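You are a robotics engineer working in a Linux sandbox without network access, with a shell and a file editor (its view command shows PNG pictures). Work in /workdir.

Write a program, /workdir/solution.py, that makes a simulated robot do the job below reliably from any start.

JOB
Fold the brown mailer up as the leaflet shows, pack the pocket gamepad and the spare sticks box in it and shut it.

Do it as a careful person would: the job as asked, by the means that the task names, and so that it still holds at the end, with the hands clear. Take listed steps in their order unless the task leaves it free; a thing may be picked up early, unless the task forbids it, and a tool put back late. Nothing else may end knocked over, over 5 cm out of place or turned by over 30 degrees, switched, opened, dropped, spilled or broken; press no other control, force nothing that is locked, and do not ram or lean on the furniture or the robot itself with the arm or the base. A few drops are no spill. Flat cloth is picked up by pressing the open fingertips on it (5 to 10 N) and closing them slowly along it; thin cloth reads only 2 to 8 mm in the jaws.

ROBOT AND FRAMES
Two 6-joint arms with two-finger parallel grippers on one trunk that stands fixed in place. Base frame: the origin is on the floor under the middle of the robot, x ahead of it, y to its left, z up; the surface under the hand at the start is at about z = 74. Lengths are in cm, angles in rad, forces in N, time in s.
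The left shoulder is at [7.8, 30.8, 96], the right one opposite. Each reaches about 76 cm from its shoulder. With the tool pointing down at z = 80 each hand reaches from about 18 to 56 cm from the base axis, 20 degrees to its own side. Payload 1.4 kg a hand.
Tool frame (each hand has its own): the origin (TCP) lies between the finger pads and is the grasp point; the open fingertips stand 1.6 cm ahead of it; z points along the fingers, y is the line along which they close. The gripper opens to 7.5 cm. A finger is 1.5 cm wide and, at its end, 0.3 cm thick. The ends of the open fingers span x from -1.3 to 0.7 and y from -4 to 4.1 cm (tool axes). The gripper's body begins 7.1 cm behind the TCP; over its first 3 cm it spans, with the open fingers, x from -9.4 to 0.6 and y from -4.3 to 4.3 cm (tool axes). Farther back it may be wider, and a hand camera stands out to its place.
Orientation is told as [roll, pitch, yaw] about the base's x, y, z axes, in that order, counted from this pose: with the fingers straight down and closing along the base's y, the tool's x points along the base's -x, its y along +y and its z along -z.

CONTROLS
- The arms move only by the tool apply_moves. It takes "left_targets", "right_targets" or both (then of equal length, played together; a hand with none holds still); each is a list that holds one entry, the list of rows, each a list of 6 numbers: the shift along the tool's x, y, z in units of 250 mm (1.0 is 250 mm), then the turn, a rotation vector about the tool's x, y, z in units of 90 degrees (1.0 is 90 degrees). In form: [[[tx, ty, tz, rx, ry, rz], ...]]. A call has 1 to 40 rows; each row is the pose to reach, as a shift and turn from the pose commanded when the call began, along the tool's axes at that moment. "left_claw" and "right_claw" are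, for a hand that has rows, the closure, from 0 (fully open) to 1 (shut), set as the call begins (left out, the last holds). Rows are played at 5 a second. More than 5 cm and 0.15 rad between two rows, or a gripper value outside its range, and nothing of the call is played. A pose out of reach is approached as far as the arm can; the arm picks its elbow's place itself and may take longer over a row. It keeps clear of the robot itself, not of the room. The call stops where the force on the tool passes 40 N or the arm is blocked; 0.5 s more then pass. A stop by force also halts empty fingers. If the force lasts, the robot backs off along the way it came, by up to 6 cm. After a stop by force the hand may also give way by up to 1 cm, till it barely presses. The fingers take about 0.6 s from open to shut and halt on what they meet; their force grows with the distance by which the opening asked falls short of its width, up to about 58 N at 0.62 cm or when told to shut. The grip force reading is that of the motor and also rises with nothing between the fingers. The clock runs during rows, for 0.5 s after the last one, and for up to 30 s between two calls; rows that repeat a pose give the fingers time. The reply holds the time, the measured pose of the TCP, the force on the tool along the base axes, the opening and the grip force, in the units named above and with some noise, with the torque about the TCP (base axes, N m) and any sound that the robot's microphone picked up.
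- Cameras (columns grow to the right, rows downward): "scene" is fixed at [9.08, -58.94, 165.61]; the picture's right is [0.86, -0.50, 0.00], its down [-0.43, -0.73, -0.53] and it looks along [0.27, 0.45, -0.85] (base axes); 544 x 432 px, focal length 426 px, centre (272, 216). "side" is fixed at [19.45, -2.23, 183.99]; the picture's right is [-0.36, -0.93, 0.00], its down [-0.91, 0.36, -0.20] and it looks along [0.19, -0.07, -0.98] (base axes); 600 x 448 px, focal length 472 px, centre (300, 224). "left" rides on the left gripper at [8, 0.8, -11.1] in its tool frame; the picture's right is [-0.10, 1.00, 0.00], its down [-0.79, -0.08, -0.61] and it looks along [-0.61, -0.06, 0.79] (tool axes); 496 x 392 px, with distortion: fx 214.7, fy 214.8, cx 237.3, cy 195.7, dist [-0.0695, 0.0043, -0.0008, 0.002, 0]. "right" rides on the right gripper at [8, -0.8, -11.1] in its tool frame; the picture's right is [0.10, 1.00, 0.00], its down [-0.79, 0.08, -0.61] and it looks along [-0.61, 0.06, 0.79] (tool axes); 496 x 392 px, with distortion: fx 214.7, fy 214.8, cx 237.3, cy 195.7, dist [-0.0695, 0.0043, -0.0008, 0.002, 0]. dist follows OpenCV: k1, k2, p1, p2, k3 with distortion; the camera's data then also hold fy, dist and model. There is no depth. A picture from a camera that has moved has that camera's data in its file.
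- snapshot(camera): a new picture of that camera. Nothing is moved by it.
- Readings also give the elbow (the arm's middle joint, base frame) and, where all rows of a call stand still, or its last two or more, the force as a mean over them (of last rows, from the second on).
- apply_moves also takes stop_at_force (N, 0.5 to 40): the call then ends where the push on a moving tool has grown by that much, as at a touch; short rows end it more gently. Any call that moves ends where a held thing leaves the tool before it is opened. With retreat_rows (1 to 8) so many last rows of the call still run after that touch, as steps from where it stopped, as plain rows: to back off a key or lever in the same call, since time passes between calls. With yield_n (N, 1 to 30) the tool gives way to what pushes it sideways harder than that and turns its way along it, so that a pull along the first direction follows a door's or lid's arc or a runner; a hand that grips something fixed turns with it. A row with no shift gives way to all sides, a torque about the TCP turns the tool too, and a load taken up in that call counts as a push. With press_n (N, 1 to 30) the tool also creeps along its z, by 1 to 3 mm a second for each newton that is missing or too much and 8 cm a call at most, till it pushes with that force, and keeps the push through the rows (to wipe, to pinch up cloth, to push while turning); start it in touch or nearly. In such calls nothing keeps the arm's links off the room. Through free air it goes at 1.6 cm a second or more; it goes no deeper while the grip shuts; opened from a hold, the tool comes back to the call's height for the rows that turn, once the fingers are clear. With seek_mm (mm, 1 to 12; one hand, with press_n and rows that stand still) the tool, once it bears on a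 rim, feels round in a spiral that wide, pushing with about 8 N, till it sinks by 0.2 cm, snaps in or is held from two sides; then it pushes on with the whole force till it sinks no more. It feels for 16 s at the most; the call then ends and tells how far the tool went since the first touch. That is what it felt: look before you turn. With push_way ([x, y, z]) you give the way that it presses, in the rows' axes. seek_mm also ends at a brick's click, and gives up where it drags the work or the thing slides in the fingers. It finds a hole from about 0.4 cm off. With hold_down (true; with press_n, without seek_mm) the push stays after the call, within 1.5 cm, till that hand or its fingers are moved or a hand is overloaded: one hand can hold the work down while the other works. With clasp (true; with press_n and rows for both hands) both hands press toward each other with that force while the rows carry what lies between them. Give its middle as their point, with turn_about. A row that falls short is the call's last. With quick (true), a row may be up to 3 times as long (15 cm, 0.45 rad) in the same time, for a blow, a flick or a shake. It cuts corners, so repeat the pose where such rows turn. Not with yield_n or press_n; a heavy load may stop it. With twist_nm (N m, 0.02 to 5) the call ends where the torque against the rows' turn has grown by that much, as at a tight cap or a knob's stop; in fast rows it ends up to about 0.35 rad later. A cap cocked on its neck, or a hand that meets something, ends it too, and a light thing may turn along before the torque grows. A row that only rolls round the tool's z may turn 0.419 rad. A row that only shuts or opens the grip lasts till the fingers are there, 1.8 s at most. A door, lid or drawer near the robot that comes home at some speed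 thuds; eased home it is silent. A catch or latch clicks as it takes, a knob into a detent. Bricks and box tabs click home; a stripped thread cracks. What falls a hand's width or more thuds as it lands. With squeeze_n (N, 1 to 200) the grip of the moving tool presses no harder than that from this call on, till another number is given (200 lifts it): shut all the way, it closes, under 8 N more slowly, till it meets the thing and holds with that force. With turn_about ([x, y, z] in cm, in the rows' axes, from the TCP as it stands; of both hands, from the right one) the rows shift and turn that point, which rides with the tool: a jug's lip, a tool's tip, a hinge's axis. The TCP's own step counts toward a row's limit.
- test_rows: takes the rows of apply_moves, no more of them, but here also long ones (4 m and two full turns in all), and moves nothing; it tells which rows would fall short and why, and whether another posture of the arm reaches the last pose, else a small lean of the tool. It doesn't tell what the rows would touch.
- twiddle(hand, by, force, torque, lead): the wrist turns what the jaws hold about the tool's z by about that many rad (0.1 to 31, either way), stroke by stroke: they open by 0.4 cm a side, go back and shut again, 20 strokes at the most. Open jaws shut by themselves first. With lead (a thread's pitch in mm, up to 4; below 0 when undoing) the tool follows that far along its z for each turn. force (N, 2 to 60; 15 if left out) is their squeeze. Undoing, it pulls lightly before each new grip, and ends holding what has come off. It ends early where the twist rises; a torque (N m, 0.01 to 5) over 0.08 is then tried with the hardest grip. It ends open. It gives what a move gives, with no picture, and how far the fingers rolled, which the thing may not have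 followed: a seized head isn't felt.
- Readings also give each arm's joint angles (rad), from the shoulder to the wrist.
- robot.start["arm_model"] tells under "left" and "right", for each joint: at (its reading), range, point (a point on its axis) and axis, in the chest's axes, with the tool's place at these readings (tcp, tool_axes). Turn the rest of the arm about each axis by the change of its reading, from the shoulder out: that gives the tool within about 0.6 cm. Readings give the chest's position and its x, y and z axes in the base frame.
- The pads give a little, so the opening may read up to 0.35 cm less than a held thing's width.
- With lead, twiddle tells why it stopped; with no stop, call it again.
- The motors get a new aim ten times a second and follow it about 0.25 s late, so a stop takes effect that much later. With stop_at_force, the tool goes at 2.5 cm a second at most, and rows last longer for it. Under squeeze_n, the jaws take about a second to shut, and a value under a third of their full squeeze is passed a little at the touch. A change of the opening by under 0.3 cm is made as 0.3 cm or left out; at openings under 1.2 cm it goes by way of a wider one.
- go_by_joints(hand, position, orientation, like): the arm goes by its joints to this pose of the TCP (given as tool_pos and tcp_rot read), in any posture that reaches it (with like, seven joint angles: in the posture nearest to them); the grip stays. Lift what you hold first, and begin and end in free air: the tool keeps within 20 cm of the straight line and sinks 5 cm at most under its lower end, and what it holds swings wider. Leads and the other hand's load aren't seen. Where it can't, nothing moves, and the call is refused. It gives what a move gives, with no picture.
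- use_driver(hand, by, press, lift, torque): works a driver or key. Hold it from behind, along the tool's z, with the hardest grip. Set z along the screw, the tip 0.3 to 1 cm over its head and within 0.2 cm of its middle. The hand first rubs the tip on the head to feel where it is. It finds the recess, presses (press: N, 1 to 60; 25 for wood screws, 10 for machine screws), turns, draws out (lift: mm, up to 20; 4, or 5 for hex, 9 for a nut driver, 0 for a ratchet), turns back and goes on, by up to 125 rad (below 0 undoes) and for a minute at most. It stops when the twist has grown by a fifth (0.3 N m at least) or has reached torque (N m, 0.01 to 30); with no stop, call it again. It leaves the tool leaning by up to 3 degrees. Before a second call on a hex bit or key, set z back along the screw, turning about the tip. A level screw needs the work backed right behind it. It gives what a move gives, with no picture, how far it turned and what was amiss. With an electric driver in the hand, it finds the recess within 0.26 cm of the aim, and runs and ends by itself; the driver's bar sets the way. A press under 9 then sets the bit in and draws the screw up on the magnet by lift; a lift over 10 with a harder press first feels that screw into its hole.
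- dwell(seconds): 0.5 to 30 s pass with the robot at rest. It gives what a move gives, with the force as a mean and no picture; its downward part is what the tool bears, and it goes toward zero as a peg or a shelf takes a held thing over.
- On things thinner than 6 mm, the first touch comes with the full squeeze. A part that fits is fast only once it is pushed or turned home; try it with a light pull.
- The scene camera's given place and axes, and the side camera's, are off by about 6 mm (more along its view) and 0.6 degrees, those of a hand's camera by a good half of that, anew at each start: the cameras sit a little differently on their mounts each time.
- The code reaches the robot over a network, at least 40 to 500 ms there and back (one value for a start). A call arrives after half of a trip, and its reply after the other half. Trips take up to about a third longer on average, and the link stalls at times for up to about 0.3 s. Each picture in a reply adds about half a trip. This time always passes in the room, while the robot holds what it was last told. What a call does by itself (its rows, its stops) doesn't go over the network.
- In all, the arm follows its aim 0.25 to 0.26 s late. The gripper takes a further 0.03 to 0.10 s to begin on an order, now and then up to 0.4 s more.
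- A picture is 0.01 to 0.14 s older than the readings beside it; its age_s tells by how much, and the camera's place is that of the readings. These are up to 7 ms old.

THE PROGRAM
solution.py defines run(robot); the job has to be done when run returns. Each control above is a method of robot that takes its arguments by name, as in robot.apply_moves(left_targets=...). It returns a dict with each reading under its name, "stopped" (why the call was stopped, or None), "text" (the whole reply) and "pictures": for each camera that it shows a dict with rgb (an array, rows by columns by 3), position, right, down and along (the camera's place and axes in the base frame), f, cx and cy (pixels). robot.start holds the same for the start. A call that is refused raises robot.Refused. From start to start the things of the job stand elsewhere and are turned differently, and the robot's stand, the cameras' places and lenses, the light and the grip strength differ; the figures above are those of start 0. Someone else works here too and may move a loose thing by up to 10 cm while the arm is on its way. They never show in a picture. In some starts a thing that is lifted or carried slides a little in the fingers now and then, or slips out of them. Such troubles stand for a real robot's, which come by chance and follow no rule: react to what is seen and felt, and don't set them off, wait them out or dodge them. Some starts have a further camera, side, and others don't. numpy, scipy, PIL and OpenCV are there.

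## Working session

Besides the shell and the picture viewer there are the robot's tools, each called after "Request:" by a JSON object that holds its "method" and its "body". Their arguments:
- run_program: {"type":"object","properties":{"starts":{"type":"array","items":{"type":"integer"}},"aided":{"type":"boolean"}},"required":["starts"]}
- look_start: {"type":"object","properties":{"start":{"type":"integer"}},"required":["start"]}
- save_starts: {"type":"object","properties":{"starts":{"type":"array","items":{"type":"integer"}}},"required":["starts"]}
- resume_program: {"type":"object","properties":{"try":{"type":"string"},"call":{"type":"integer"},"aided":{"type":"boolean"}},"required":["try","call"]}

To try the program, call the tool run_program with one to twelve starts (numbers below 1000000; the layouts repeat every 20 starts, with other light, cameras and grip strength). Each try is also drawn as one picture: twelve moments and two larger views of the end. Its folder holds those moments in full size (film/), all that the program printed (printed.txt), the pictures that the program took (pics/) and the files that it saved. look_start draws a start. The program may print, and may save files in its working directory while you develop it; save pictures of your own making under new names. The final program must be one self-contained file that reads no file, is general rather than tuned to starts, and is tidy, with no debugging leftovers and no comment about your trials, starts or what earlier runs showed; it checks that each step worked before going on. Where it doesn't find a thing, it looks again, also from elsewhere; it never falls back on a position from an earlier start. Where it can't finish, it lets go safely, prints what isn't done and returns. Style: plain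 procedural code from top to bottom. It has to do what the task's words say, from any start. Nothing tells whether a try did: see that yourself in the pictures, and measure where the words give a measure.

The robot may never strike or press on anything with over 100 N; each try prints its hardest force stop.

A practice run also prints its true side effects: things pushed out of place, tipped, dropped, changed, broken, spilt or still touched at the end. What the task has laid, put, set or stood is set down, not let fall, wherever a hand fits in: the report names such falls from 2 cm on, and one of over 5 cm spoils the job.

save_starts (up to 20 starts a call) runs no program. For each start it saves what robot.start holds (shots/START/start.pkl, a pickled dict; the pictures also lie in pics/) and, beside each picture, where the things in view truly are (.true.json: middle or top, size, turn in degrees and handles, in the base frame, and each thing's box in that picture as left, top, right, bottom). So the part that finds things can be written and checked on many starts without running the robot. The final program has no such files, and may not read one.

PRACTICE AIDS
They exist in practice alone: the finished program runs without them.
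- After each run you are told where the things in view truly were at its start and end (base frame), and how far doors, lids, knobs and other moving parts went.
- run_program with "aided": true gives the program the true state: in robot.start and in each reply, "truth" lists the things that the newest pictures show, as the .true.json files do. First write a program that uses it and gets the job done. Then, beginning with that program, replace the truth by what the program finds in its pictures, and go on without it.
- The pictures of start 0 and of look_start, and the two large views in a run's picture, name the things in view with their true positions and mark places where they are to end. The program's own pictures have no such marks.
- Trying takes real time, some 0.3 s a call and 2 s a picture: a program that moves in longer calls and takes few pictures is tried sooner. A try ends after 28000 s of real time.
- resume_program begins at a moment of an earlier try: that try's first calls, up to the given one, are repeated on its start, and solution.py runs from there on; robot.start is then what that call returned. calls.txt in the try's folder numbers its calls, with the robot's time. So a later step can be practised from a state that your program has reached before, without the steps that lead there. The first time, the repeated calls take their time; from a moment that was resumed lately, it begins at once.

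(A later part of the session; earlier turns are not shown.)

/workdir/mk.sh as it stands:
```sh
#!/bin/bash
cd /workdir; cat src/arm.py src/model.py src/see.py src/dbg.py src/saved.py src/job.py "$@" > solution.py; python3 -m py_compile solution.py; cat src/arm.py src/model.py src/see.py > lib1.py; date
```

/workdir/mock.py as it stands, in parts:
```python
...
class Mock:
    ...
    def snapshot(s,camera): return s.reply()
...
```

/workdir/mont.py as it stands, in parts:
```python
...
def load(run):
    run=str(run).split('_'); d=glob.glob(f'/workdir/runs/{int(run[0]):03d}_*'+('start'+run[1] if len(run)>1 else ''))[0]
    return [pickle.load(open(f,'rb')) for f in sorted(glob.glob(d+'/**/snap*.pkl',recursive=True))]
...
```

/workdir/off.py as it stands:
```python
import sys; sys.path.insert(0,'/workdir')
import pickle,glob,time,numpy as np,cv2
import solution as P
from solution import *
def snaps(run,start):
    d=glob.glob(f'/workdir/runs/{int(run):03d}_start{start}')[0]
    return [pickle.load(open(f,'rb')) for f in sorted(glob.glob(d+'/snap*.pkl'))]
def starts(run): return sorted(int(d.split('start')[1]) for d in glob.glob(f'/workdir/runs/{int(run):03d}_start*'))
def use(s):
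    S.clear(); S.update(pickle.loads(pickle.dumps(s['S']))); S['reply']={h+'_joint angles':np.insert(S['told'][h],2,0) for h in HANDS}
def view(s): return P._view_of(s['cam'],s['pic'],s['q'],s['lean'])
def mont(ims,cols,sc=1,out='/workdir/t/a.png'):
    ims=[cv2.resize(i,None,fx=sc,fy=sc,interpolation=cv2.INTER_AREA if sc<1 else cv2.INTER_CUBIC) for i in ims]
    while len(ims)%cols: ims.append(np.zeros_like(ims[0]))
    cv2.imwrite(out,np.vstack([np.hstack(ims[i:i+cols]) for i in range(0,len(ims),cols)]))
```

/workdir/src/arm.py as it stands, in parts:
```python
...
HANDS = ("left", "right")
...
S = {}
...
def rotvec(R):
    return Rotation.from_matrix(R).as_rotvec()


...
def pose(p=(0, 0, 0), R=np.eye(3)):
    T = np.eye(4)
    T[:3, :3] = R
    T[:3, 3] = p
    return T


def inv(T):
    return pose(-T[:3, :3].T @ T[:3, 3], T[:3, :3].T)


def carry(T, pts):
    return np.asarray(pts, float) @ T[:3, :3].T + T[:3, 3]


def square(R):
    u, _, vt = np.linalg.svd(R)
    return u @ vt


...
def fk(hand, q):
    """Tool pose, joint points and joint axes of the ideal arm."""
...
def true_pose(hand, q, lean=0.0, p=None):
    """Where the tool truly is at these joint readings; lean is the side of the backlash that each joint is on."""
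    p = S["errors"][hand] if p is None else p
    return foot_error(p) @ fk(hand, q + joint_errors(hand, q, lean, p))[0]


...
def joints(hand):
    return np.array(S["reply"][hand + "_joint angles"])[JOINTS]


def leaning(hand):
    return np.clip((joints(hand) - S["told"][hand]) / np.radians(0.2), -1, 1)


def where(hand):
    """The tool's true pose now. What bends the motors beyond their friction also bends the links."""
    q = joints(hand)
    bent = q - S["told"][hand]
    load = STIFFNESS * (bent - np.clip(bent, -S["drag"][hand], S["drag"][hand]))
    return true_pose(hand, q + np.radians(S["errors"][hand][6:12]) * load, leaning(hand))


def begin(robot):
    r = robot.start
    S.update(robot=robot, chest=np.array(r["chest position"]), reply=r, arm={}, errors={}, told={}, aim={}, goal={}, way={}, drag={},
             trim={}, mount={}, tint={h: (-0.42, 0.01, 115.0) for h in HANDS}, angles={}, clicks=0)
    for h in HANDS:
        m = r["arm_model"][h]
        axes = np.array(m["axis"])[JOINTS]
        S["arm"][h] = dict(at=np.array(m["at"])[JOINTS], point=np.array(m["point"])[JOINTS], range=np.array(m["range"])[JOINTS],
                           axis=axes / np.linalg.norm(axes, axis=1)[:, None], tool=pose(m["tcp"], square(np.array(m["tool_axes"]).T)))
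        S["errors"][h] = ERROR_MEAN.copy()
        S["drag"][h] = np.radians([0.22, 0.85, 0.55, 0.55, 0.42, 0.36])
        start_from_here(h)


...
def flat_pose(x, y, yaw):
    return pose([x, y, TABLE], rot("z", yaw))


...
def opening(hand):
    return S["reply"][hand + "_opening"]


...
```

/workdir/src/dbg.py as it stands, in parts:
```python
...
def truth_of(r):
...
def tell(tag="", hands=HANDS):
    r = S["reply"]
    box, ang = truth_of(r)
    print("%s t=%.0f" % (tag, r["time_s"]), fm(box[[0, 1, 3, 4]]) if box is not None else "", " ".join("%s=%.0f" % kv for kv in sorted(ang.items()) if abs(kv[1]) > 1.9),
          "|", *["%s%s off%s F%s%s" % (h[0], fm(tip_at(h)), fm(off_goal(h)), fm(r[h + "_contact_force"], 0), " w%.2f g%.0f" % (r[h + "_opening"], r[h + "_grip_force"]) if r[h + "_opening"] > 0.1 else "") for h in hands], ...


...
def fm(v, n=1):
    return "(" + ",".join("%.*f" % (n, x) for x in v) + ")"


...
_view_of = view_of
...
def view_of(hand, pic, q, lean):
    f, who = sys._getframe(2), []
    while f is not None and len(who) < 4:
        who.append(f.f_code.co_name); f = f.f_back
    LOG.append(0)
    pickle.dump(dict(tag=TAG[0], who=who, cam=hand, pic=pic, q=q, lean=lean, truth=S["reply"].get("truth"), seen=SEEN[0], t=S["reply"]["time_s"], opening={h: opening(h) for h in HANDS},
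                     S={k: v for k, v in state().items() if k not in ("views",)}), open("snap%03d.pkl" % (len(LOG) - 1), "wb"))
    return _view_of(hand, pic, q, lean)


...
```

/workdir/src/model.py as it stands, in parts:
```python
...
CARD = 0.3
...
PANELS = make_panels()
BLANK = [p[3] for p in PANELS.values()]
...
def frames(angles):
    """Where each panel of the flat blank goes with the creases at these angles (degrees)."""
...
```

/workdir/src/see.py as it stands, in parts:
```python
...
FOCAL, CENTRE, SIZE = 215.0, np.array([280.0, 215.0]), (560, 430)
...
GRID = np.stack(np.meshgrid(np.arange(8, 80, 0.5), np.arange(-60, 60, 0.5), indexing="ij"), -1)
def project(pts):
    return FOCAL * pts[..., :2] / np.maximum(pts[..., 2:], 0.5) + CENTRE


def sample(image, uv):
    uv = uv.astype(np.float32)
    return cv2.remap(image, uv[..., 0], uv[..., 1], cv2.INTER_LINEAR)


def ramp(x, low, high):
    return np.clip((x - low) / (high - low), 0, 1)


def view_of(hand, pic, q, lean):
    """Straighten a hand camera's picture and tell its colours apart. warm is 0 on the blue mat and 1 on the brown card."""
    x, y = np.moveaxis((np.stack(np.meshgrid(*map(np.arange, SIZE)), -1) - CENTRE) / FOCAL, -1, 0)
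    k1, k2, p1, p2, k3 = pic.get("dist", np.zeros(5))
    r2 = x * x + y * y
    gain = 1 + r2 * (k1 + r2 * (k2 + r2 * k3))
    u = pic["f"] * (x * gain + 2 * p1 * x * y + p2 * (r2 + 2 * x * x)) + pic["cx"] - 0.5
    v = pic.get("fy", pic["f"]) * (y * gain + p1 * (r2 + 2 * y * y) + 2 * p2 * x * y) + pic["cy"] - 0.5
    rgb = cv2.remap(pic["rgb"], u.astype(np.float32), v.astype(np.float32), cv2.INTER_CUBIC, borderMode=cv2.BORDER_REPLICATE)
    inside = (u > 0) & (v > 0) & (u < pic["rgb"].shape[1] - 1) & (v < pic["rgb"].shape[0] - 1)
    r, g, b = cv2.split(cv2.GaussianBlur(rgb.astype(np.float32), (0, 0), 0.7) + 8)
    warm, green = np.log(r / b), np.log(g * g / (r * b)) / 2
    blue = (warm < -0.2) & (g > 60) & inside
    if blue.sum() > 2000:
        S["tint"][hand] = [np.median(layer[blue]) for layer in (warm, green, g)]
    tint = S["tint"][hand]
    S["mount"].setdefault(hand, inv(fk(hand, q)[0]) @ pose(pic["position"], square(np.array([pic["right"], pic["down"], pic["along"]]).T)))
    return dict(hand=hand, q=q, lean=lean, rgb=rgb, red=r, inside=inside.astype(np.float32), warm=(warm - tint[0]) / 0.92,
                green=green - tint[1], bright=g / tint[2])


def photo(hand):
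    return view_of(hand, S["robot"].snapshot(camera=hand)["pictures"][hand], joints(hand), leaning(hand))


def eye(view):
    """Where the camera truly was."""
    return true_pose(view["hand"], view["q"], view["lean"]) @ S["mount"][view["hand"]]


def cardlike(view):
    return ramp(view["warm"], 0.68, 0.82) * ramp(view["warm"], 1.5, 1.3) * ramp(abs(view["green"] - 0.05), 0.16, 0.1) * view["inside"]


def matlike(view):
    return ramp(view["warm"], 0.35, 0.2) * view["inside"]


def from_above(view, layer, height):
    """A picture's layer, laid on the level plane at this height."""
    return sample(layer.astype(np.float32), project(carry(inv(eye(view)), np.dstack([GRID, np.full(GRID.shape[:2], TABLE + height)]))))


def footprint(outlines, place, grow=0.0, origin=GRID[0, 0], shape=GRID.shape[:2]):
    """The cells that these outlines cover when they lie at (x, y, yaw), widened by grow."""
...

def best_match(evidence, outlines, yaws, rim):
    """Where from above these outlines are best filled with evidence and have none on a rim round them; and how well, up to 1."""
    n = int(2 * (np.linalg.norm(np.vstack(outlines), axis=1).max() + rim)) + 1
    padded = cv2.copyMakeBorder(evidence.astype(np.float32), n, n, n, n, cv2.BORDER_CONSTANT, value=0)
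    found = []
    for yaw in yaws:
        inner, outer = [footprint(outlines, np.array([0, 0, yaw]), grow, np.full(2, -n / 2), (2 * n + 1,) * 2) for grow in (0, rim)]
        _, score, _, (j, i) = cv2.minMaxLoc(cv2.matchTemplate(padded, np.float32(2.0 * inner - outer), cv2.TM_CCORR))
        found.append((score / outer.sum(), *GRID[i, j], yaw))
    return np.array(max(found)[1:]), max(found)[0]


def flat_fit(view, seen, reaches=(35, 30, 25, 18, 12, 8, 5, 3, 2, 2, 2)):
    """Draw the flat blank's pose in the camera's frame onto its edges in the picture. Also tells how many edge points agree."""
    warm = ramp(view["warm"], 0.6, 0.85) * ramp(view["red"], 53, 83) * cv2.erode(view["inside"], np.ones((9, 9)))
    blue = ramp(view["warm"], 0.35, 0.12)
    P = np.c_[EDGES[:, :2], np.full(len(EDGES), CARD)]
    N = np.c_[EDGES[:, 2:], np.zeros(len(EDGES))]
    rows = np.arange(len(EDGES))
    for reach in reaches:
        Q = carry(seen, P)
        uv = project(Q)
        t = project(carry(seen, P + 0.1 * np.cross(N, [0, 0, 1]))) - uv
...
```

View /workdir/t/a.png

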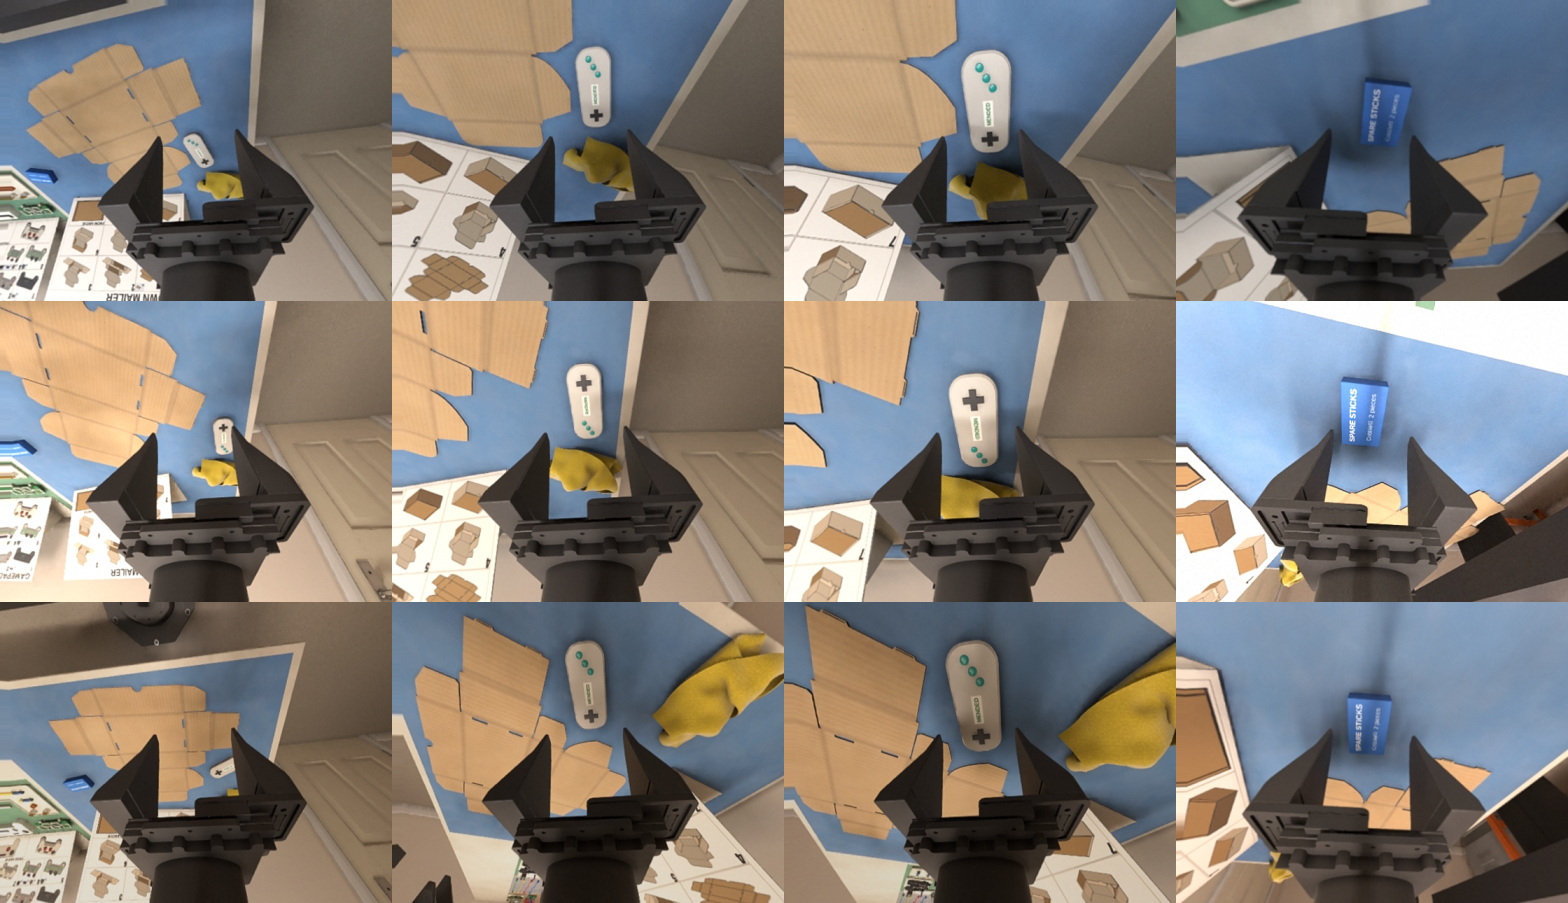

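```bash
cd /workdir && python3 - <<'E'
s=open('src/see.py').read()
s=s.replace('''    warm, green = np.log(r / b), np.log(g * g / (r * b)) / 2
''','''    full = np.where(r > 255, np.maximum(r, 0.9 * g * g / b), r)  # what red would read if it weren't overexposed
    warm, green = np.log(full / b), np.log(g * g / (full * b)) / 2
''')
open('src/see.py','w').write(s)
E
./mk.sh src/e30.py; cat > t/c4.py <<'E'
import sys; sys.path.insert(0,'/workdir')
from off import *
O=pickle.load(open('t/cal58b.pkl','rb'))
ims=[]
for st in starts(58):
    L=snaps(58,st)
    for i,name,sz in ((0,'pocket gamepad',(5,2,1.7)),(19,'pocket gamepad',(5,2,1.7)),(1,'spare sticks box',(3.2,2,2)),(21,'spare sticks box',(3.2,2,2))):
        if i>=len(L): continue
        use(L[i]); S.update(O[st]); v=view(L[i]); t=[t for t in L[i]['seen'] if t['name']==name]
        if not t: continue
        t=t[0]; g=np.stack(np.meshgrid(np.linspace(-sz[0],sz[0],20),np.linspace(-sz[1],sz[1],10),[sz[2]]),-1)[:,:,0]
        uv=project(carry(inv(eye(v))@flat_pose(*t['centre'][:2],t['yaw']),g))
        if st in (0,2,7,11,13,16,18): print(st,i,*[k+str(np.percentile(sample(np.float32(v[k]),uv),[10,30,50,70,90])) for k in('warm','green','bright')])
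        if st in (0,11,13) : ims.append(np.dstack([np.clip(v['warm']*120+70,0,255)]*3).astype(np.uint8) if i!=1 else np.dstack([cardlike(v)*255,matlike(v)*255,0*v['warm']]).astype(np.uint8))
mont(ims,4,.6)
E
python3 t/c4.py
```

```text
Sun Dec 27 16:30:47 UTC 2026
0 0 warm[0.54 0.6  0.62 0.63 0.63] green[-0.    0.    0.    0.    0.05] bright[1.21 1.44 1.51 1.57 1.61]
0 19 warm[0.57 0.62 0.62 0.64 0.66] green[-0.    0.    0.    0.    0.01] bright[1.09 1.35 1.59 1.69 1.81]
0 1 warm[-0.47 -0.13  0.64  0.65  0.67] green[-0.04 -0.02 -0.02 -0.01  0.01] bright[0.37 0.37 0.38 0.92 1.21]
0 21 warm[-0.57 -0.51 -0.45 -0.32 -0.07] green[-0.04 -0.02 -0.01 -0.01  0.01] bright[0.62 0.73 0.82 0.89 1.03]
2 0 warm[0.5  0.6  0.62 0.62 0.63] green[-0.    0.    0.01  0.01  0.04] bright[1.18 1.5  1.57 1.6  1.65]
2 19 warm[0.58 0.65 0.66 0.68 0.69] green[-0.    0.    0.01  0.01  0.02] bright[0.87 0.98 1.06 1.14 1.25]
2 1 warm[-0.45 -0.43 -0.35 -0.25 -0.09] green[-0.03 -0.02 -0.02 -0.02 -0.01] bright[0.94 0.96 0.99 1.1  1.23]
2 21 warm[-0.56 -0.5  -0.46 -0.38 -0.12] green[-0.03 -0.02 -0.02 -0.01  0.01] bright[0.62 0.72 0.81 0.88 1.04]
7 0 warm[0.58 0.62 0.64 0.66 0.68] green[0.   0.01 0.01 0.02 0.06] bright[1.16 1.29 1.39 1.46 1.55]
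7 19 warm[0.45 0.61 0.65 0.67 0.72] green[-0.02 -0.    0.01  0.01  0.02] bright[0.37 0.8  1.1  1.25 1.48]
7 1 warm[-0.49 -0.42 -0.32 -0.17  0.51] green[-0.04 -0.02 -0.02 -0.01 -0.01] bright[0.39 0.97 1.01 1.04 1.23]
7 21 warm[-0.58 -0.55 -0.5  -0.44 -0.12] green[-0.03 -0.02 -0.01  0.    0.01] bright[0.63 0.76 0.88 0.93 1.11]
11 0 warm[0.51 0.58 0.59 0.6  0.61] green[-0.   -0.    0.    0.    0.05] bright[1.   1.27 1.32 1.34 1.4 ]
11 19 warm[0.53 0.56 0.6  0.62 0.64] green[-0.    0.    0.    0.    0.05] bright[0.81 1.08 1.22 1.33 1.48]
11 1 warm[-0.39 -0.36 -0.32 -0.12  0.06] green[0.04 0.05 0.07 0.08 0.08] bright[0.97 1.04 1.06 1.16 1.25]
11 21 warm[-0.58 -0.51 -0.45 -0.38 -0.05] green[-0.03 -0.02 -0.01 -0.    0.02] bright[0.59 0.69 0.77 0.87 1.01]
13 0 warm[0.51 0.56 0.59 0.68 0.73] green[-0.02 -0.    0.01  0.01  0.02] bright[0.41 0.52 1.3  1.46 1.5 ]
13 19 warm[0.61 0.63 0.66 0.68 0.71] green[-0.    0.01  0.01  0.01  0.05] bright[0.86 1.07 1.2  1.29 1.43]
13 1 warm[-0.51 -0.45 -0.37 -0.25 -0.07] green[-0.02 -0.01 -0.    0.    0.01] bright[0.67 1.03 1.08 1.16 1.32]
13 21 warm[-0.59 -0.55 -0.51 -0.3   0.07] green[-0.04 -0.03 -0.01 -0.01  0.01] bright[0.52 0.62 0.71 0.79 1.  ]
16 0 warm[0.59 0.63 0.65 0.66 0.67] green[-0.03 -0.02 -0.01 -0.    0.01] bright[0.32 0.33 0.33 0.4  1.42]
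16 19 warm[0.55 0.61 0.63 0.65 0.69] green[-0.    0.    0.01  0.01  0.03] bright[0.88 1.1  1.26 1.37 1.49]
16 1 warm[-0.54 -0.47 -0.36 -0.27 -0.15] green[-0.01 -0.    0.    0.01  0.02] bright[1.   1.03 1.06 1.13 1.32]
18 0 warm[0.54 0.61 0.62 0.63 0.64] green[-0.    0.    0.01  0.01  0.03] bright[1.04 1.42 1.52 1.58 1.63]
18 19 warm[0.58 0.62 0.64 0.67 0.71] green[-0.01 -0.    0.    0.01  0.03] bright[0.64 0.95 1.18 1.33 1.48]
18 1 warm[-0.46 -0.25  0.16  0.59  0.66] green[-0.06 -0.03 -0.02 -0.01 -0.  ] bright[0.34 0.41 0.49 0.92 1.12]
18 21 warm[-0.61 -0.57 -0.51 -0.4  -0.1 ] green[-0.03 -0.01 -0.    0.01  0.03] bright[0.53 0.61 0.73 0.85 1.  ]
```

View /workdir/t/a.png

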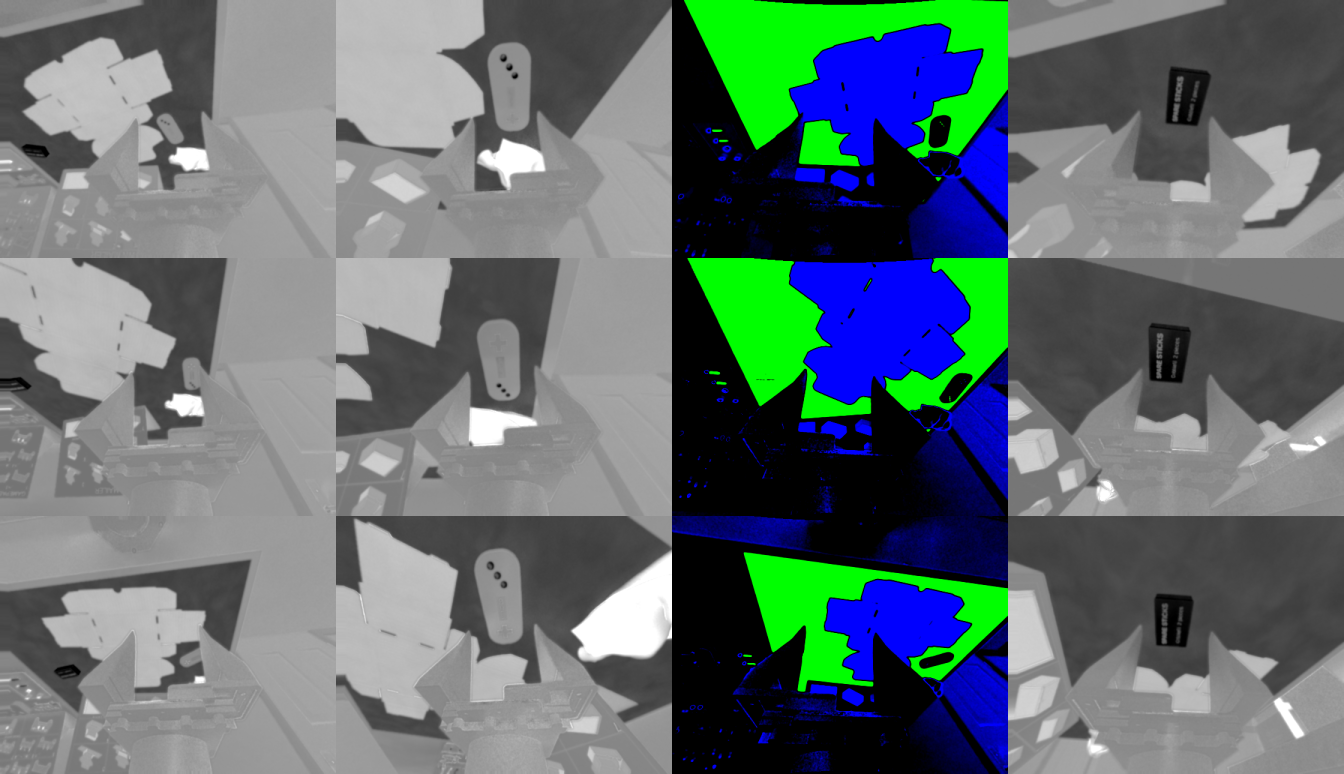

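```bash
cd /workdir && python3 - <<'E'
s=open('src/see.py').read()
a=s.index('def view_of('); b=s.index('def from_above(')
s=s[:a]+'''def cover(solids):
    """The pixels that convex solids cover; their corners are given in the camera's frame."""
    mask = np.zeros(SIZE[::-1], np.uint8)
    corners = np.int32(16 * np.clip(project(np.vstack(solids)), -3000, 3000) + 0.5)
    for part in np.split(corners, np.cumsum([len(s) for s in solids[:-1]], dtype=int)):
        cv2.fillConvexPoly(mask, cv2.convexHull(part), 1, shift=4)
    return mask


def view_of(hand, pic, q, lean, width):
    """Straighten a hand camera's picture and tell its colours apart. warm is 0 on the blue mat and 1 on the brown card; grey
    things have 0.63 and the sticks box has -0.5. clear is what the gripper doesn't hide."""
    x, y = np.moveaxis((np.stack(np.meshgrid(*map(np.arange, SIZE)), -1) - CENTRE) / FOCAL, -1, 0)
    k1, k2, p1, p2, k3 = pic.get("dist", np.zeros(5))
    r2 = x * x + y * y
    gain = 1 + r2 * (k1 + r2 * (k2 + r2 * k3))
    u = pic["f"] * (x * gain + 2 * p1 * x * y + p2 * (r2 + 2 * x * x)) + pic["cx"] - 0.5
    v = pic.get("fy", pic["f"]) * (y * gain + p1 * (r2 + 2 * y * y) + 2 * p2 * x * y) + pic["cy"] - 0.5
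    rgb = cv2.remap(pic["rgb"], np.float32(u), np.float32(v), cv2.INTER_CUBIC, borderMode=cv2.BORDER_REPLICATE)
    S["mount"].setdefault(hand, inv(fk(hand, q)[0]) @ pose(pic["position"], square(np.array([pic["right"], pic["down"], pic["along"]]).T)))
    finger = np.array([(0.6, 0, 1.6), (-0.5, 0, 1.6), (0.6, 0.8, -1), (0.6, 2.7, -5), (0.6, 2.7, -7), (0.6, 0, -7), (-9, 0, -6), (-6, 0, -5)])
    body = [(x, y, z) for x in (-9, 0.6) for y in (-4.5, 4.5) for z in (-5.7, -12)]
    own = cover([carry(inv(S["mount"][hand]), p) for p in (body, finger + [0, width / 2, 0], finger * [1, -1, 1] - [0, width / 2, 0])])
    clear = (u > 0) & (v > 0) & (u < pic["rgb"].shape[1] - 1) & (v < pic["rgb"].shape[0] - 1) & (cv2.dilate(own, np.ones((7, 7))) == 0)
    r, g, b = cv2.split(cv2.GaussianBlur(np.float32(rgb), (0, 0), 0.7) + 8)
    full = np.where(r > 255, np.maximum(r, 0.9 * g * g / b), r)  # what red would read if it weren't overexposed
    warm = np.log(full / b)
    blue = (warm < -0.2) & (g > 60) & clear
    if blue.sum() > 3000:
        S["tint"][hand] = np.median(warm[blue]), np.median(g[blue])
    return dict(hand=hand, q=q, lean=lean, rgb=rgb, red=r, clear=np.float32(clear),
                warm=np.float32((warm - S["tint"][hand][0]) / 0.92), bright=np.float32(g / S["tint"][hand][1]))


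def photo(hand):
    return view_of(hand, S["robot"].snapshot(camera=hand)["pictures"][hand], joints(hand), leaning(hand), opening(hand))


def eye(view):
    """Where the camera truly was."""
    return true_pose(view["hand"], view["q"], view["lean"]) @ S["mount"][view["hand"]]


def evidence(view, name):
    """For each pixel, 1 where it shows a thing of this colour, -1 where it shows something else, and 0 where it can't tell."""
    warm = view["warm"]
    grey = ramp(warm, 0.35, 0.5) * ramp(warm, 0.85, 0.75)
    known = view["clear"] * (1 - cv2.erode(grey * ramp(view["bright"], 0.7, 0.5), np.ones((3, 3))))
    if name == "card":
        core = cv2.erode(ramp(warm, 0.78, 0.88) * ramp(warm, 1.45, 1.3), np.ones((2, 2)))
        like = cv2.dilate(core, np.ones((6, 6)), anchor=(2, 2)) * ramp(warm, 0.3, 0.65)
    elif name == "mat":
        like = ramp(warm, 0.4, 0.2)
    elif name == "gamepad":
        like = cv2.dilate(cv2.erode(grey, np.ones((5, 5))), np.ones((7, 7))) * ramp(warm, 0.15, 0.45)
    else:
        like = cv2.morphologyEx(ramp(warm, -0.13, -0.3), cv2.MORPH_CLOSE, np.ones((7, 7)))
    return np.float32((2 * like - 1) * known)


'''+s[b:]
s=s.replace('''    """A picture's layer, laid on the level plane at this height."""
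    return sample(layer.astype(np.float32), project(''','''    """A picture's evidence for a colour, laid on the level plane at this height."""
    return sample(evidence(view, name), project(''').replace("def from_above(view, layer, height)","def from_above(view, name, height)")
a=s.index('def best_match('); b=s.index('def flat_fit(')
s=s[:a]+'''def best_match(views, name, height, outlines, yaws, rim, allowed=True):
    """Where from above these outlines are best filled with a colour that is missing on a rim round them; and how well, up to 1."""
    layers = np.array([from_above(v, name, height) for v in views])
    n = int(2 * (np.linalg.norm(np.vstack(outlines), axis=1).max() + rim)) + 1
    padded = np.pad(layers.sum(0) / np.maximum(abs(layers).sum(0), 1), n)
    found = []
    for yaw in yaws:
        inner, outer = [footprint(outlines, np.array([0, 0, yaw]), grow, np.full(2, -n / 2), (2 * n + 1,) * 2) for grow in (0, rim)]
        template = np.float32(inner / inner.sum() - (outer & ~inner) / (outer & ~inner).sum()) / 2
        _, score, _, (j, i) = cv2.minMaxLoc(cv2.matchTemplate(padded, template, cv2.TM_CCORR) * np.float32(allowed))
        found.append((score, *GRID[i, j], yaw))
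    return np.array(max(found)[1:]), max(found)[0]


def silhouette_fit(views, name, solids, guess, steps, scans={}):
    """Change the numbers that solids takes till its outline agrees best with the pictures. scans gives for some of them
    values to try first. Also tells the share of the outline's seen area that has the colour, less the rest."""
    seen = [(inv(eye(v)), evidence(v, name)) for v in views]

    def tally(x, layer=lambda e: e):
        parts = solids(x)
        return sum(cv2.sumElems(cv2.copyTo(layer(e), cover([carry(back, p) for p in parts])))[0] for back, e in seen)

    def score(x):
        return tally(x) - 2 * np.sum(((x - guess) / steps) ** 2) ** 0.5

    x, best = guess, score(guess)
    for size in (1, 0.5, 0.25, 0.12, 0.06):
        for sweep in range(12):
            before = best
            for k, step in enumerate(np.diag(steps)):
                scan = scans.get(k, []) if sweep == 1 and size > 0.4 else []
                for trial in [x + size * step, x - size * step] + [x + step * (value - x[k]) / steps[k] for value in scan]:
                    value = score(trial)
                    if value > best:
                        x, best = trial, value
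            if best <= before and sweep > 0:
                break
    return x, tally(x) / max(tally(x, abs), 1)


def prism(outline, low, high):
    return np.array([(x, y, z) for x, y in outline for z in (low, high)])


def find_thing(name, views, near=None, floor=0.0):
    """A thing's place (x, y, yaw) on the mat or near a place, or None."""
    outline, height = THINGS[name]["outline"], THINGS[name]["height"]
    allowed = S["table"] if near is None else np.linalg.norm(GRID - near[:2], axis=-1) < 14
    place, score = best_match(views, name, floor + 0.8 * height, [outline], range(0, 180, 10), 1.5, allowed)
    if score < 0.5:
        return None
    views = sorted(views, key=lambda v: -np.sum(from_above(v, name, floor + height)[footprint([outline], place)]))[:3]
    body = prism(outline, floor, floor + height)
    place, share = silhouette_fit(views, name, lambda x: [carry(flat_pose(*x), body)], place, np.array([0.6, 0.6, 6]))
    return place if share > 0.5 else None


def find_mailer(views, names):
    """Fit the mailer's place and the angles of these creases. Tells how well that agrees with the pictures, up to 1."""
    slabs = {n: prism(p[3], 0, CARD) for n, p in PANELS.items()}

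    def solids(x):
        F, B = frames({**S["angles"], **dict(zip(names, x[3:]))}), flat_pose(*x[:3])
        return [carry(B @ F[n], slab) for n, slab in slabs.items()]

    guess = np.r_[S["box"], [S["angles"].get(n, 0) for n in names]]
    scans = {3 + k: range(-30 if n == "lid" else 0, 105, 10) for k, n in enumerate(names)}
    x, share = silhouette_fit(views, "card", solids, guess, np.r_[1, 1, 3, [8] * len(names)], scans)
    S["box"] = x[:3]
    S["angles"].update(zip(names, x[3:]))
    return share


'''+s[b:]
s=s.replace('''cv2.erode(view["inside"], np.ones((9, 9)))''','''cv2.erode(view["clear"], np.ones((5, 5)))''')
open('src/see.py','w').write(s)
s=open('src/model.py').read()
s+='''ROUND = [(3.5 + 2.5 * np.cos(a), 2.5 * np.sin(a)) for a in np.radians(range(-90, 91, 30))]
THINGS = {"gamepad": dict(outline=ROUND + [(-x, -y) for x, y in ROUND], width=5.0, height=1.7),
          "sticks box": dict(outline=[(3.5, 2.25), (-3.5, 2.25), (-3.5, -2.25), (3.5, -2.25)], width=4.5, height=2.0)}
'''
open('src/model.py','w').write(s)
s=open('src/arm.py').read()
s=s.replace("(-0.42, 0.01, 115.0)","(-0.42, 125.0)")
open('src/arm.py','w').write(s)
s=open('src/dbg.py').read()
s=s.replace("def view_of(hand, pic, q, lean):","def view_of(hand, pic, q, lean, width):").replace("_view_of(hand, pic, q, lean)","_view_of(hand, pic, q, lean, width)").replace("joints(hand), leaning(hand))","joints(hand), leaning(hand), opening(hand))").replace("THINGS","TRUE")
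open('src/dbg.py','w').write(s)
s=open('off.py').read()
s=s.replace("s['lean'])","s['lean'],s['opening'][s['cam']])").replace("S['reply']=","S['tint']={h:(t[0],t[-1]) for h,t in S['tint'].items()}; S['reply']=")
open('off.py','w').write(s)
E
echo > src/empty.py; ./mk.sh src/empty.py; cat > t/c5.py <<'E'
import sys; sys.path.insert(0,'/workdir')
from off import *
O=pickle.load(open('t/cal58b.pkl','rb'))
ims=[]
NAME={'gamepad':'pocket gamepad','sticks box':'spare sticks box'}
def err(p,t): return 'None' if p is None else fm(np.r_[p[:2]-t['centre'][:2],(p[2]-t['yaw']+90)%180-90])
for st in starts(58):
    L=snaps(58,st); use(L[0]); V=[view(s) for s in L[:2]]; b=truth_of(L[0])[0][[0,1,3]]
    box,sc=best_match(V,'card',CARD,BLANK,range(-76,77,4),3)
    S.update(O[st]); V=[view(s) for s in L]
    S['box']=b+[1.5,-1,4]; t=time.time(); sh=find_mailer(V[16:18],['back','front']); 
    out=[st,fm(box-b),'%.2f'%sc,'fit',fm(S['box']-b,2),fm(list(S['angles'].values())),'%.2f %.1fs'%(sh,time.time()-t)]
    mats=np.array([from_above(v,'mat',0) for v in V[:18]]); mat=mats.max(0)>0.9
    mat=cv2.morphologyEx(np.uint8(mat),cv2.MORPH_OPEN,np.ones((5,5)))
    hull=np.zeros(mat.shape,np.uint8); cv2.fillConvexPoly(hull,cv2.convexHull(cv2.findNonZero(mat)),1); S['table']=hull>0
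    free=mat|footprint(BLANK,b,1)
    for k,name in enumerate(NAME):
        tr=lambda i:([t for j in [i,0,1,16,17] for t in L[j]['seen'] if t['name']==NAME[name]])[0]
        t=time.time(); p=find_thing(name,V[:18]); out+=[name[:3],err(p,tr(16+k)),'%.1fs'%(time.time()-t)]
        free|=footprint([THINGS[name]['outline']],p,1.5)
        for i in (18+2*k,19+2*k):
            if i<len(L): out.append(err(find_thing(name,V[i:i+1],p),tr(i)))
    print(*out)
    ims.append(np.dstack([mat*255,free*255,hull*128]).astype(np.uint8)[::-1,::-1])
mont(ims,4,1.6)
E
python3 t/c5.py
```

```text
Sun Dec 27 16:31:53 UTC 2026Traceback (most recent call last):
  File "/workdir/t/c5.py", line 10, in <module>
    S.update(O[st]); V=[view(s) for s in L]
                        ~~~~^^^
  File "/workdir/off.py", line 11, in view
    def view(s): return P._view_of(s['cam'],s['pic'],s['q'],s['lean'],s['opening'][s['cam']])
                                                     ~^^^^^
KeyError: 'q'
```

View /workdir/t/a.png

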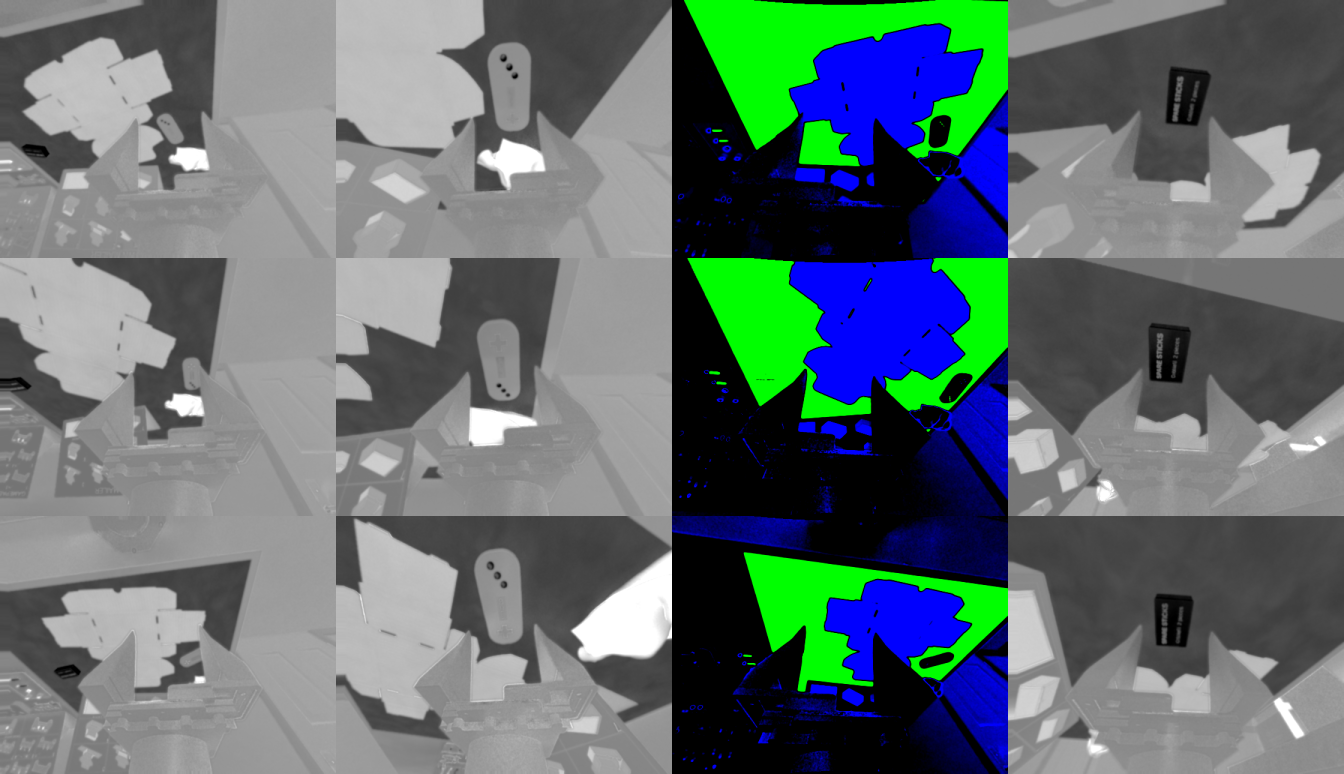

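```bash
cd /workdir && sed -i "s/    return \[pickle.load(open(f,'rb')) for f in sorted(glob.glob(d+'\/snap\*.pkl'))\]/    return [s for s in (pickle.load(open(f,'rb')) for f in sorted(glob.glob(d+'\/snap*.pkl'))) if 'q' in s]/" off.py && python3 t/c5.py
```

```text
0 (1.5,0.9,4.0) 0.77 fit (0.00,0.00,-0.14) (-0.5,-0.5) 0.99 0.1s gam (-0.1,-0.2,-0.5) 0.1s (-0.1,-0.2,0.2) (-0.1,-0.3,-0.9) sti (-0.1,-0.2,1.0) 0.1s (-0.1,-0.1,-0.9) (-0.0,-0.1,-0.4)
1 (-2.1,0.0,-7.0) 0.60 fit (0.00,-0.06,-0.32) (0.0,-0.6) 0.99 0.1s gam (0.1,0.3,1.0) 0.2s (-0.1,-0.1,-1.5) (0.0,-0.2,-0.5) sti (0.1,-0.2,-3.0) 0.2s (2.6,0.4,1.2) (0.5,0.1,-0.1)
2 (0.7,-0.2,-3.0) 0.73 fit (-0.12,0.06,0.43) (-0.5,-16.2) 0.99 0.2s gam (0.3,0.8,-0.5) 0.1s (0.2,0.3,-0.4) (0.2,0.3,-0.1) sti (0.2,-0.0,-0.2) 0.1s (-0.0,0.1,0.9) (0.0,0.2,0.1)Traceback (most recent call last):
  File "/workdir/t/c5.py", line 20, in <module>
    free|=footprint([THINGS[name]['outline']],p,1.5)
          ~~~~~~~~~^^^^^^^^^^^^^^^^^^^^^^^^^^^^^^^^^
  File "/workdir/solution.py", line 462, in footprint
    cells = 2 * (np.array(outline) @ rot("z", place[2])[:2, :2].T + place[:2] - origin)
                                              ~~~~~^^^
TypeError: 'NoneType' object is not subscriptable
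```

```bash
cd /workdir && cat > t/c6.py <<'E'
import sys; sys.path.insert(0,'/workdir')
from off import *
O=pickle.load(open('t/cal58b.pkl','rb'))
g=lambda e:np.dstack([np.uint8(e*127+128)]*3)
ims=[]
for st,i,name in ((4,0,'gamepad'),(4,18,'gamepad'),(1,20,'sticks box')):
    L=snaps(58,st); use(L[0]); S.update(O[st]); V=[view(s) for s in L]; v=V[i]
    lay=np.array([from_above(w,name,1.4) for w in V[:18]]); m=lay.sum(0)/np.maximum(abs(lay).sum(0),1)
    ims+=[v['rgb'][:,:,::-1],g(evidence(v,name)),cv2.resize(g(m)[::-1,::-1],SIZE)]
    print(best_match(V[:18],name,1.4,[THINGS[name]['outline']],range(0,180,10),1.5))
mont(ims,3,.8)
E
python3 t/c6.py
```

```text
(array([ 69. , -12.5, 100. ]), 0.588496744632721)
(array([ 69. , -12.5, 100. ]), 0.588496744632721)
(array([ 54. , -32.5,  50. ]), 0.5926568508148193)
```

View /workdir/t/a.png

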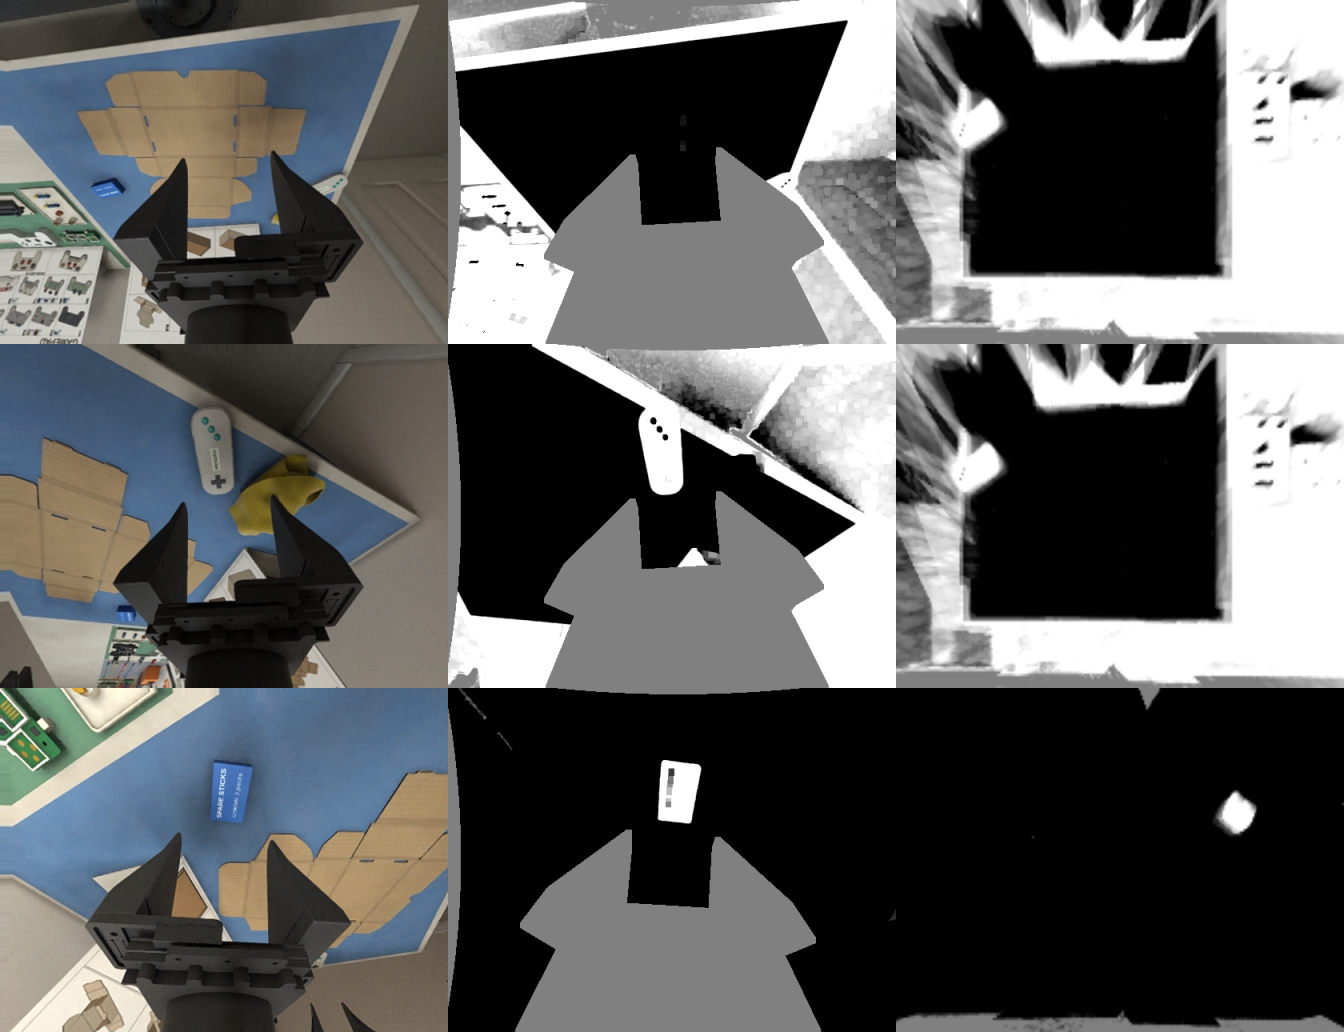

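```bash
cd /workdir && cat > t/c7.py <<'E'
import sys; sys.path.insert(0,'/workdir')
from off import *
for st in starts(58):
    L=snaps(58,st); use(L[0]); M={}; o=[]
    for s in L:
        p=s['pic']; T=inv(fk(s['cam'],s['q'])[0])@pose(p['position'],square(np.array([p['right'],p['down'],p['along']]).T))
        M.setdefault(s['cam'],[]).append(T)
    for h in HANDS:
        m=np.median(M[h],0); m[:3,:3]=square(m[:3,:3])
        o+=[h[0],' '.join('%.1f/%.1f'%(np.linalg.norm((inv(m)@T)[:3,3]),np.degrees(np.linalg.norm(rotvec((inv(m)@T)[:3,:3])))) for T in M[h])]
    print(st,*o)
E
python3 t/c7.py | sed 's/0\.0\/0\.0/./g'; grep -n "" runs/058_start1/calls.txt | tail -8 | cut -c1-250
```

```text
0 l . 0.0/0.1 0.1/0.1 0.1/0.2 0.0/0.1 0.1/0.1 0.1/0.0 0.1/0.1 0.0/0.1 0.0/0.2 0.1/0.1 r 0.0/0.1 0.1/0.1 0.1/0.1 0.1/0.0 0.0/0.1 0.1/0.1 0.0/0.1 0.1/0.1 0.0/0.1 0.0/0.1 0.1/0.1
1 l 0.1/0.0 0.0/0.1 . 0.1/0.0 . 0.1/0.1 0.1/0.1 0.1/0.0 0.1/0.1 0.1/0.2 0.1/0.1 r 0.1/0.0 0.0/0.1 0.0/0.1 0.1/0.0 0.1/0.1 0.1/0.1 0.1/0.1 . 0.0/0.1 0.1/0.2 0.1/0.1
2 l 0.1/0.1 0.1/0.1 0.0/0.1 0.1/0.0 0.1/0.1 0.1/0.0 0.0/0.1 0.1/0.1 0.1/0.1 0.2/0.1 0.1/0.2 r 0.0/0.1 0.0/0.1 0.1/0.0 . 0.0/0.1 0.1/0.0 0.1/0.1 0.0/0.1 . 0.1/0.1 0.1/0.0
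4 l 0.0/0.1 0.0/0.1 0.1/0.0 0.1/0.1 . 0.1/0.2 0.1/0.1 0.1/0.2 0.0/0.1 0.1/0.1 0.1/0.1 r 0.0/0.1 0.0/0.1 0.0/0.1 0.1/0.2 . 0.1/0.1 0.0/0.1 0.1/0.0 0.0/0.1 0.1/0.2 0.1/0.2
7 l . 0.1/0.0 0.1/0.1 0.0/0.1 0.0/0.1 0.1/0.1 0.0/0.2 0.1/0.1 0.0/0.1 0.0/0.1 0.0/0.2 r . 0.1/0.1 0.0/0.2 0.0/0.1 0.1/0.1 0.1/0.0 0.1/0.2 0.1/0.1 0.1/0.0 0.1/0.2 0.1/0.1
9 l 0.0/0.1 0.1/0.0 0.1/0.1 0.1/0.1 0.1/0.1 0.0/0.1 0.1/0.0 0.1/0.1 0.0/0.1 0.1/0.1 0.1/0.2 r 0.0/0.1 . 0.0/0.1 0.0/0.1 . 0.1/0.2 0.1/0.2 0.0/0.1 0.0/0.1 0.1/0.1 0.1/0.1
10 l 0.0/0.1 0.1/0.0 0.1/0.1 0.1/0.1 0.1/0.0 0.1/0.0 0.1/0.2 0.1/0.1 . 0.1/0.1 0.1/0.1 r 0.1/0.2 0.0/0.1 0.1/0.1 . . . 0.1/0.0 0.0/0.1 0.0/0.1 0.1/0.1 .
11 l . 0.0/0.1 0.1/0.2 0.1/0.1 0.1/0.1 0.0/0.1 . 0.1/0.1 0.0/0.1 0.1/0.2 0.1/0.0 r . 0.1/0.2 0.1/0.1 0.1/0.1 0.1/0.0 0.1/0.1 0.1/0.1 0.1/0.1 . 0.0/0.3 0.1/0.1
13 l 0.0/0.1 0.0/0.1 0.0/0.2 0.1/0.1 0.0/0.1 0.0/0.1 0.0/0.1 0.1/0.1 0.1/0.0 0.4/1.0 0.1/0.0 r 0.0/0.1 0.1/0.1 0.0/0.1 0.0/0.1 0.0/0.1 0.1/0.1 0.0/0.1 0.1/0.1 0.0/0.1 0.1/0.1 0.1/0.1
15 l 0.0/0.2 0.0/0.1 0.0/0.1 0.0/0.1 0.0/0.1 0.0/0.2 0.0/0.1 0.1/0.2 0.0/0.1 0.1/0.3 0.1/0.1 r 0.0/0.1 0.0/0.1 0.0/0.2 0.0/0.1 0.1/0.1 0.1/0.0 0.1/0.2 0.1/0.2 0.0/0.2 0.1/0.1 0.1/0.1
16 l 0.0/0.1 0.0/0.1 0.0/0.1 0.1/0.1 0.0/0.1 0.0/0.1 0.1/0.1 0.1/0.1 0.0/0.1 0.0/0.1 . r 0.1/0.1 0.0/0.1 0.0/0.1 0.0/0.1 0.1/0.1 0.0/0.1 0.0/0.1 0.1/0.1 .
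18 l . 0.0/0.1 0.1/0.0 0.1/0.1 0.1/0.1 0.0/0.1 0.0/0.1 0.1/0.1 0.0/0.2 0.0/0.1 0.1/0.1 r 0.0/0.1 . 0.0/0.1 0.1/0.0 0.0/0.1 0.1/0.1 . 0.1/0.1 0.0/0.1 0.1/0.1 0.1/0.1
59:59 53.2 s snapshot
60:60 54.5 s apply_moves
61:61 58.8 s apply_moves
62:62 58.9 s snapshot
63:63 60.3 s apply_moves
64:64 60.4 s snapshot
65:65 61.8 s apply_moves
66:66 61.9 s snapshot
```

```bash
cd /workdir && cat > t/c8.py <<'E'
import sys; sys.path.insert(0,'/workdir')
from off import *
O=pickle.load(open('t/cal58b.pkl','rb'))
ims=[]
for st,i,name,tn in ((1,20,'sticks box','spare sticks box'),(1,21,'sticks box','spare sticks box'),(1,18,'gamepad','pocket gamepad')):
    L=snaps(58,st); use(L[0]); S.update(O[st]); v=view(L[i]); t=[t for t in L[i]['seen'] if t['name']==tn][0]
    im=v['rgb'][:,:,::-1].copy(); B=inv(eye(v))
    print(np.degrees(v['q']),np.degrees(L[i]['S']['told'][v['hand']]),L[i]['pic'].get('age_s'))
    for z in (0,2): cv2.polylines(im,[np.int32(project(carry(B@flat_pose(*t['centre'][:2],t['yaw']),prism(THINGS[name]['outline'],z,z))))],True,(0,0,255))
    for o in BLANK: cv2.polylines(im,[np.int32(project(carry(B@flat_pose(*S['box']),prism(o,.3,.3))))],True,(0,255,0))
    ims.append(im)
mont(ims,3,.9)
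E
python3 t/c8.py
```

```text
[  2.98  53.11  47.21  68.81  90.53 -59.19] [  2.78  56.2   45.36  71.29  91.14 -59.62] 0.021
[  3.09  59.82  52.88  60.39  90.3  -58.79] [  2.96  61.41  53.87  59.66  90.33 -58.67] 0.035
[ 11.8   41.42  73.22  64.11  89.73 -97.12] [ 11.21  41.92  71.55  65.66  90.77 -97.3 ] 0.043
```

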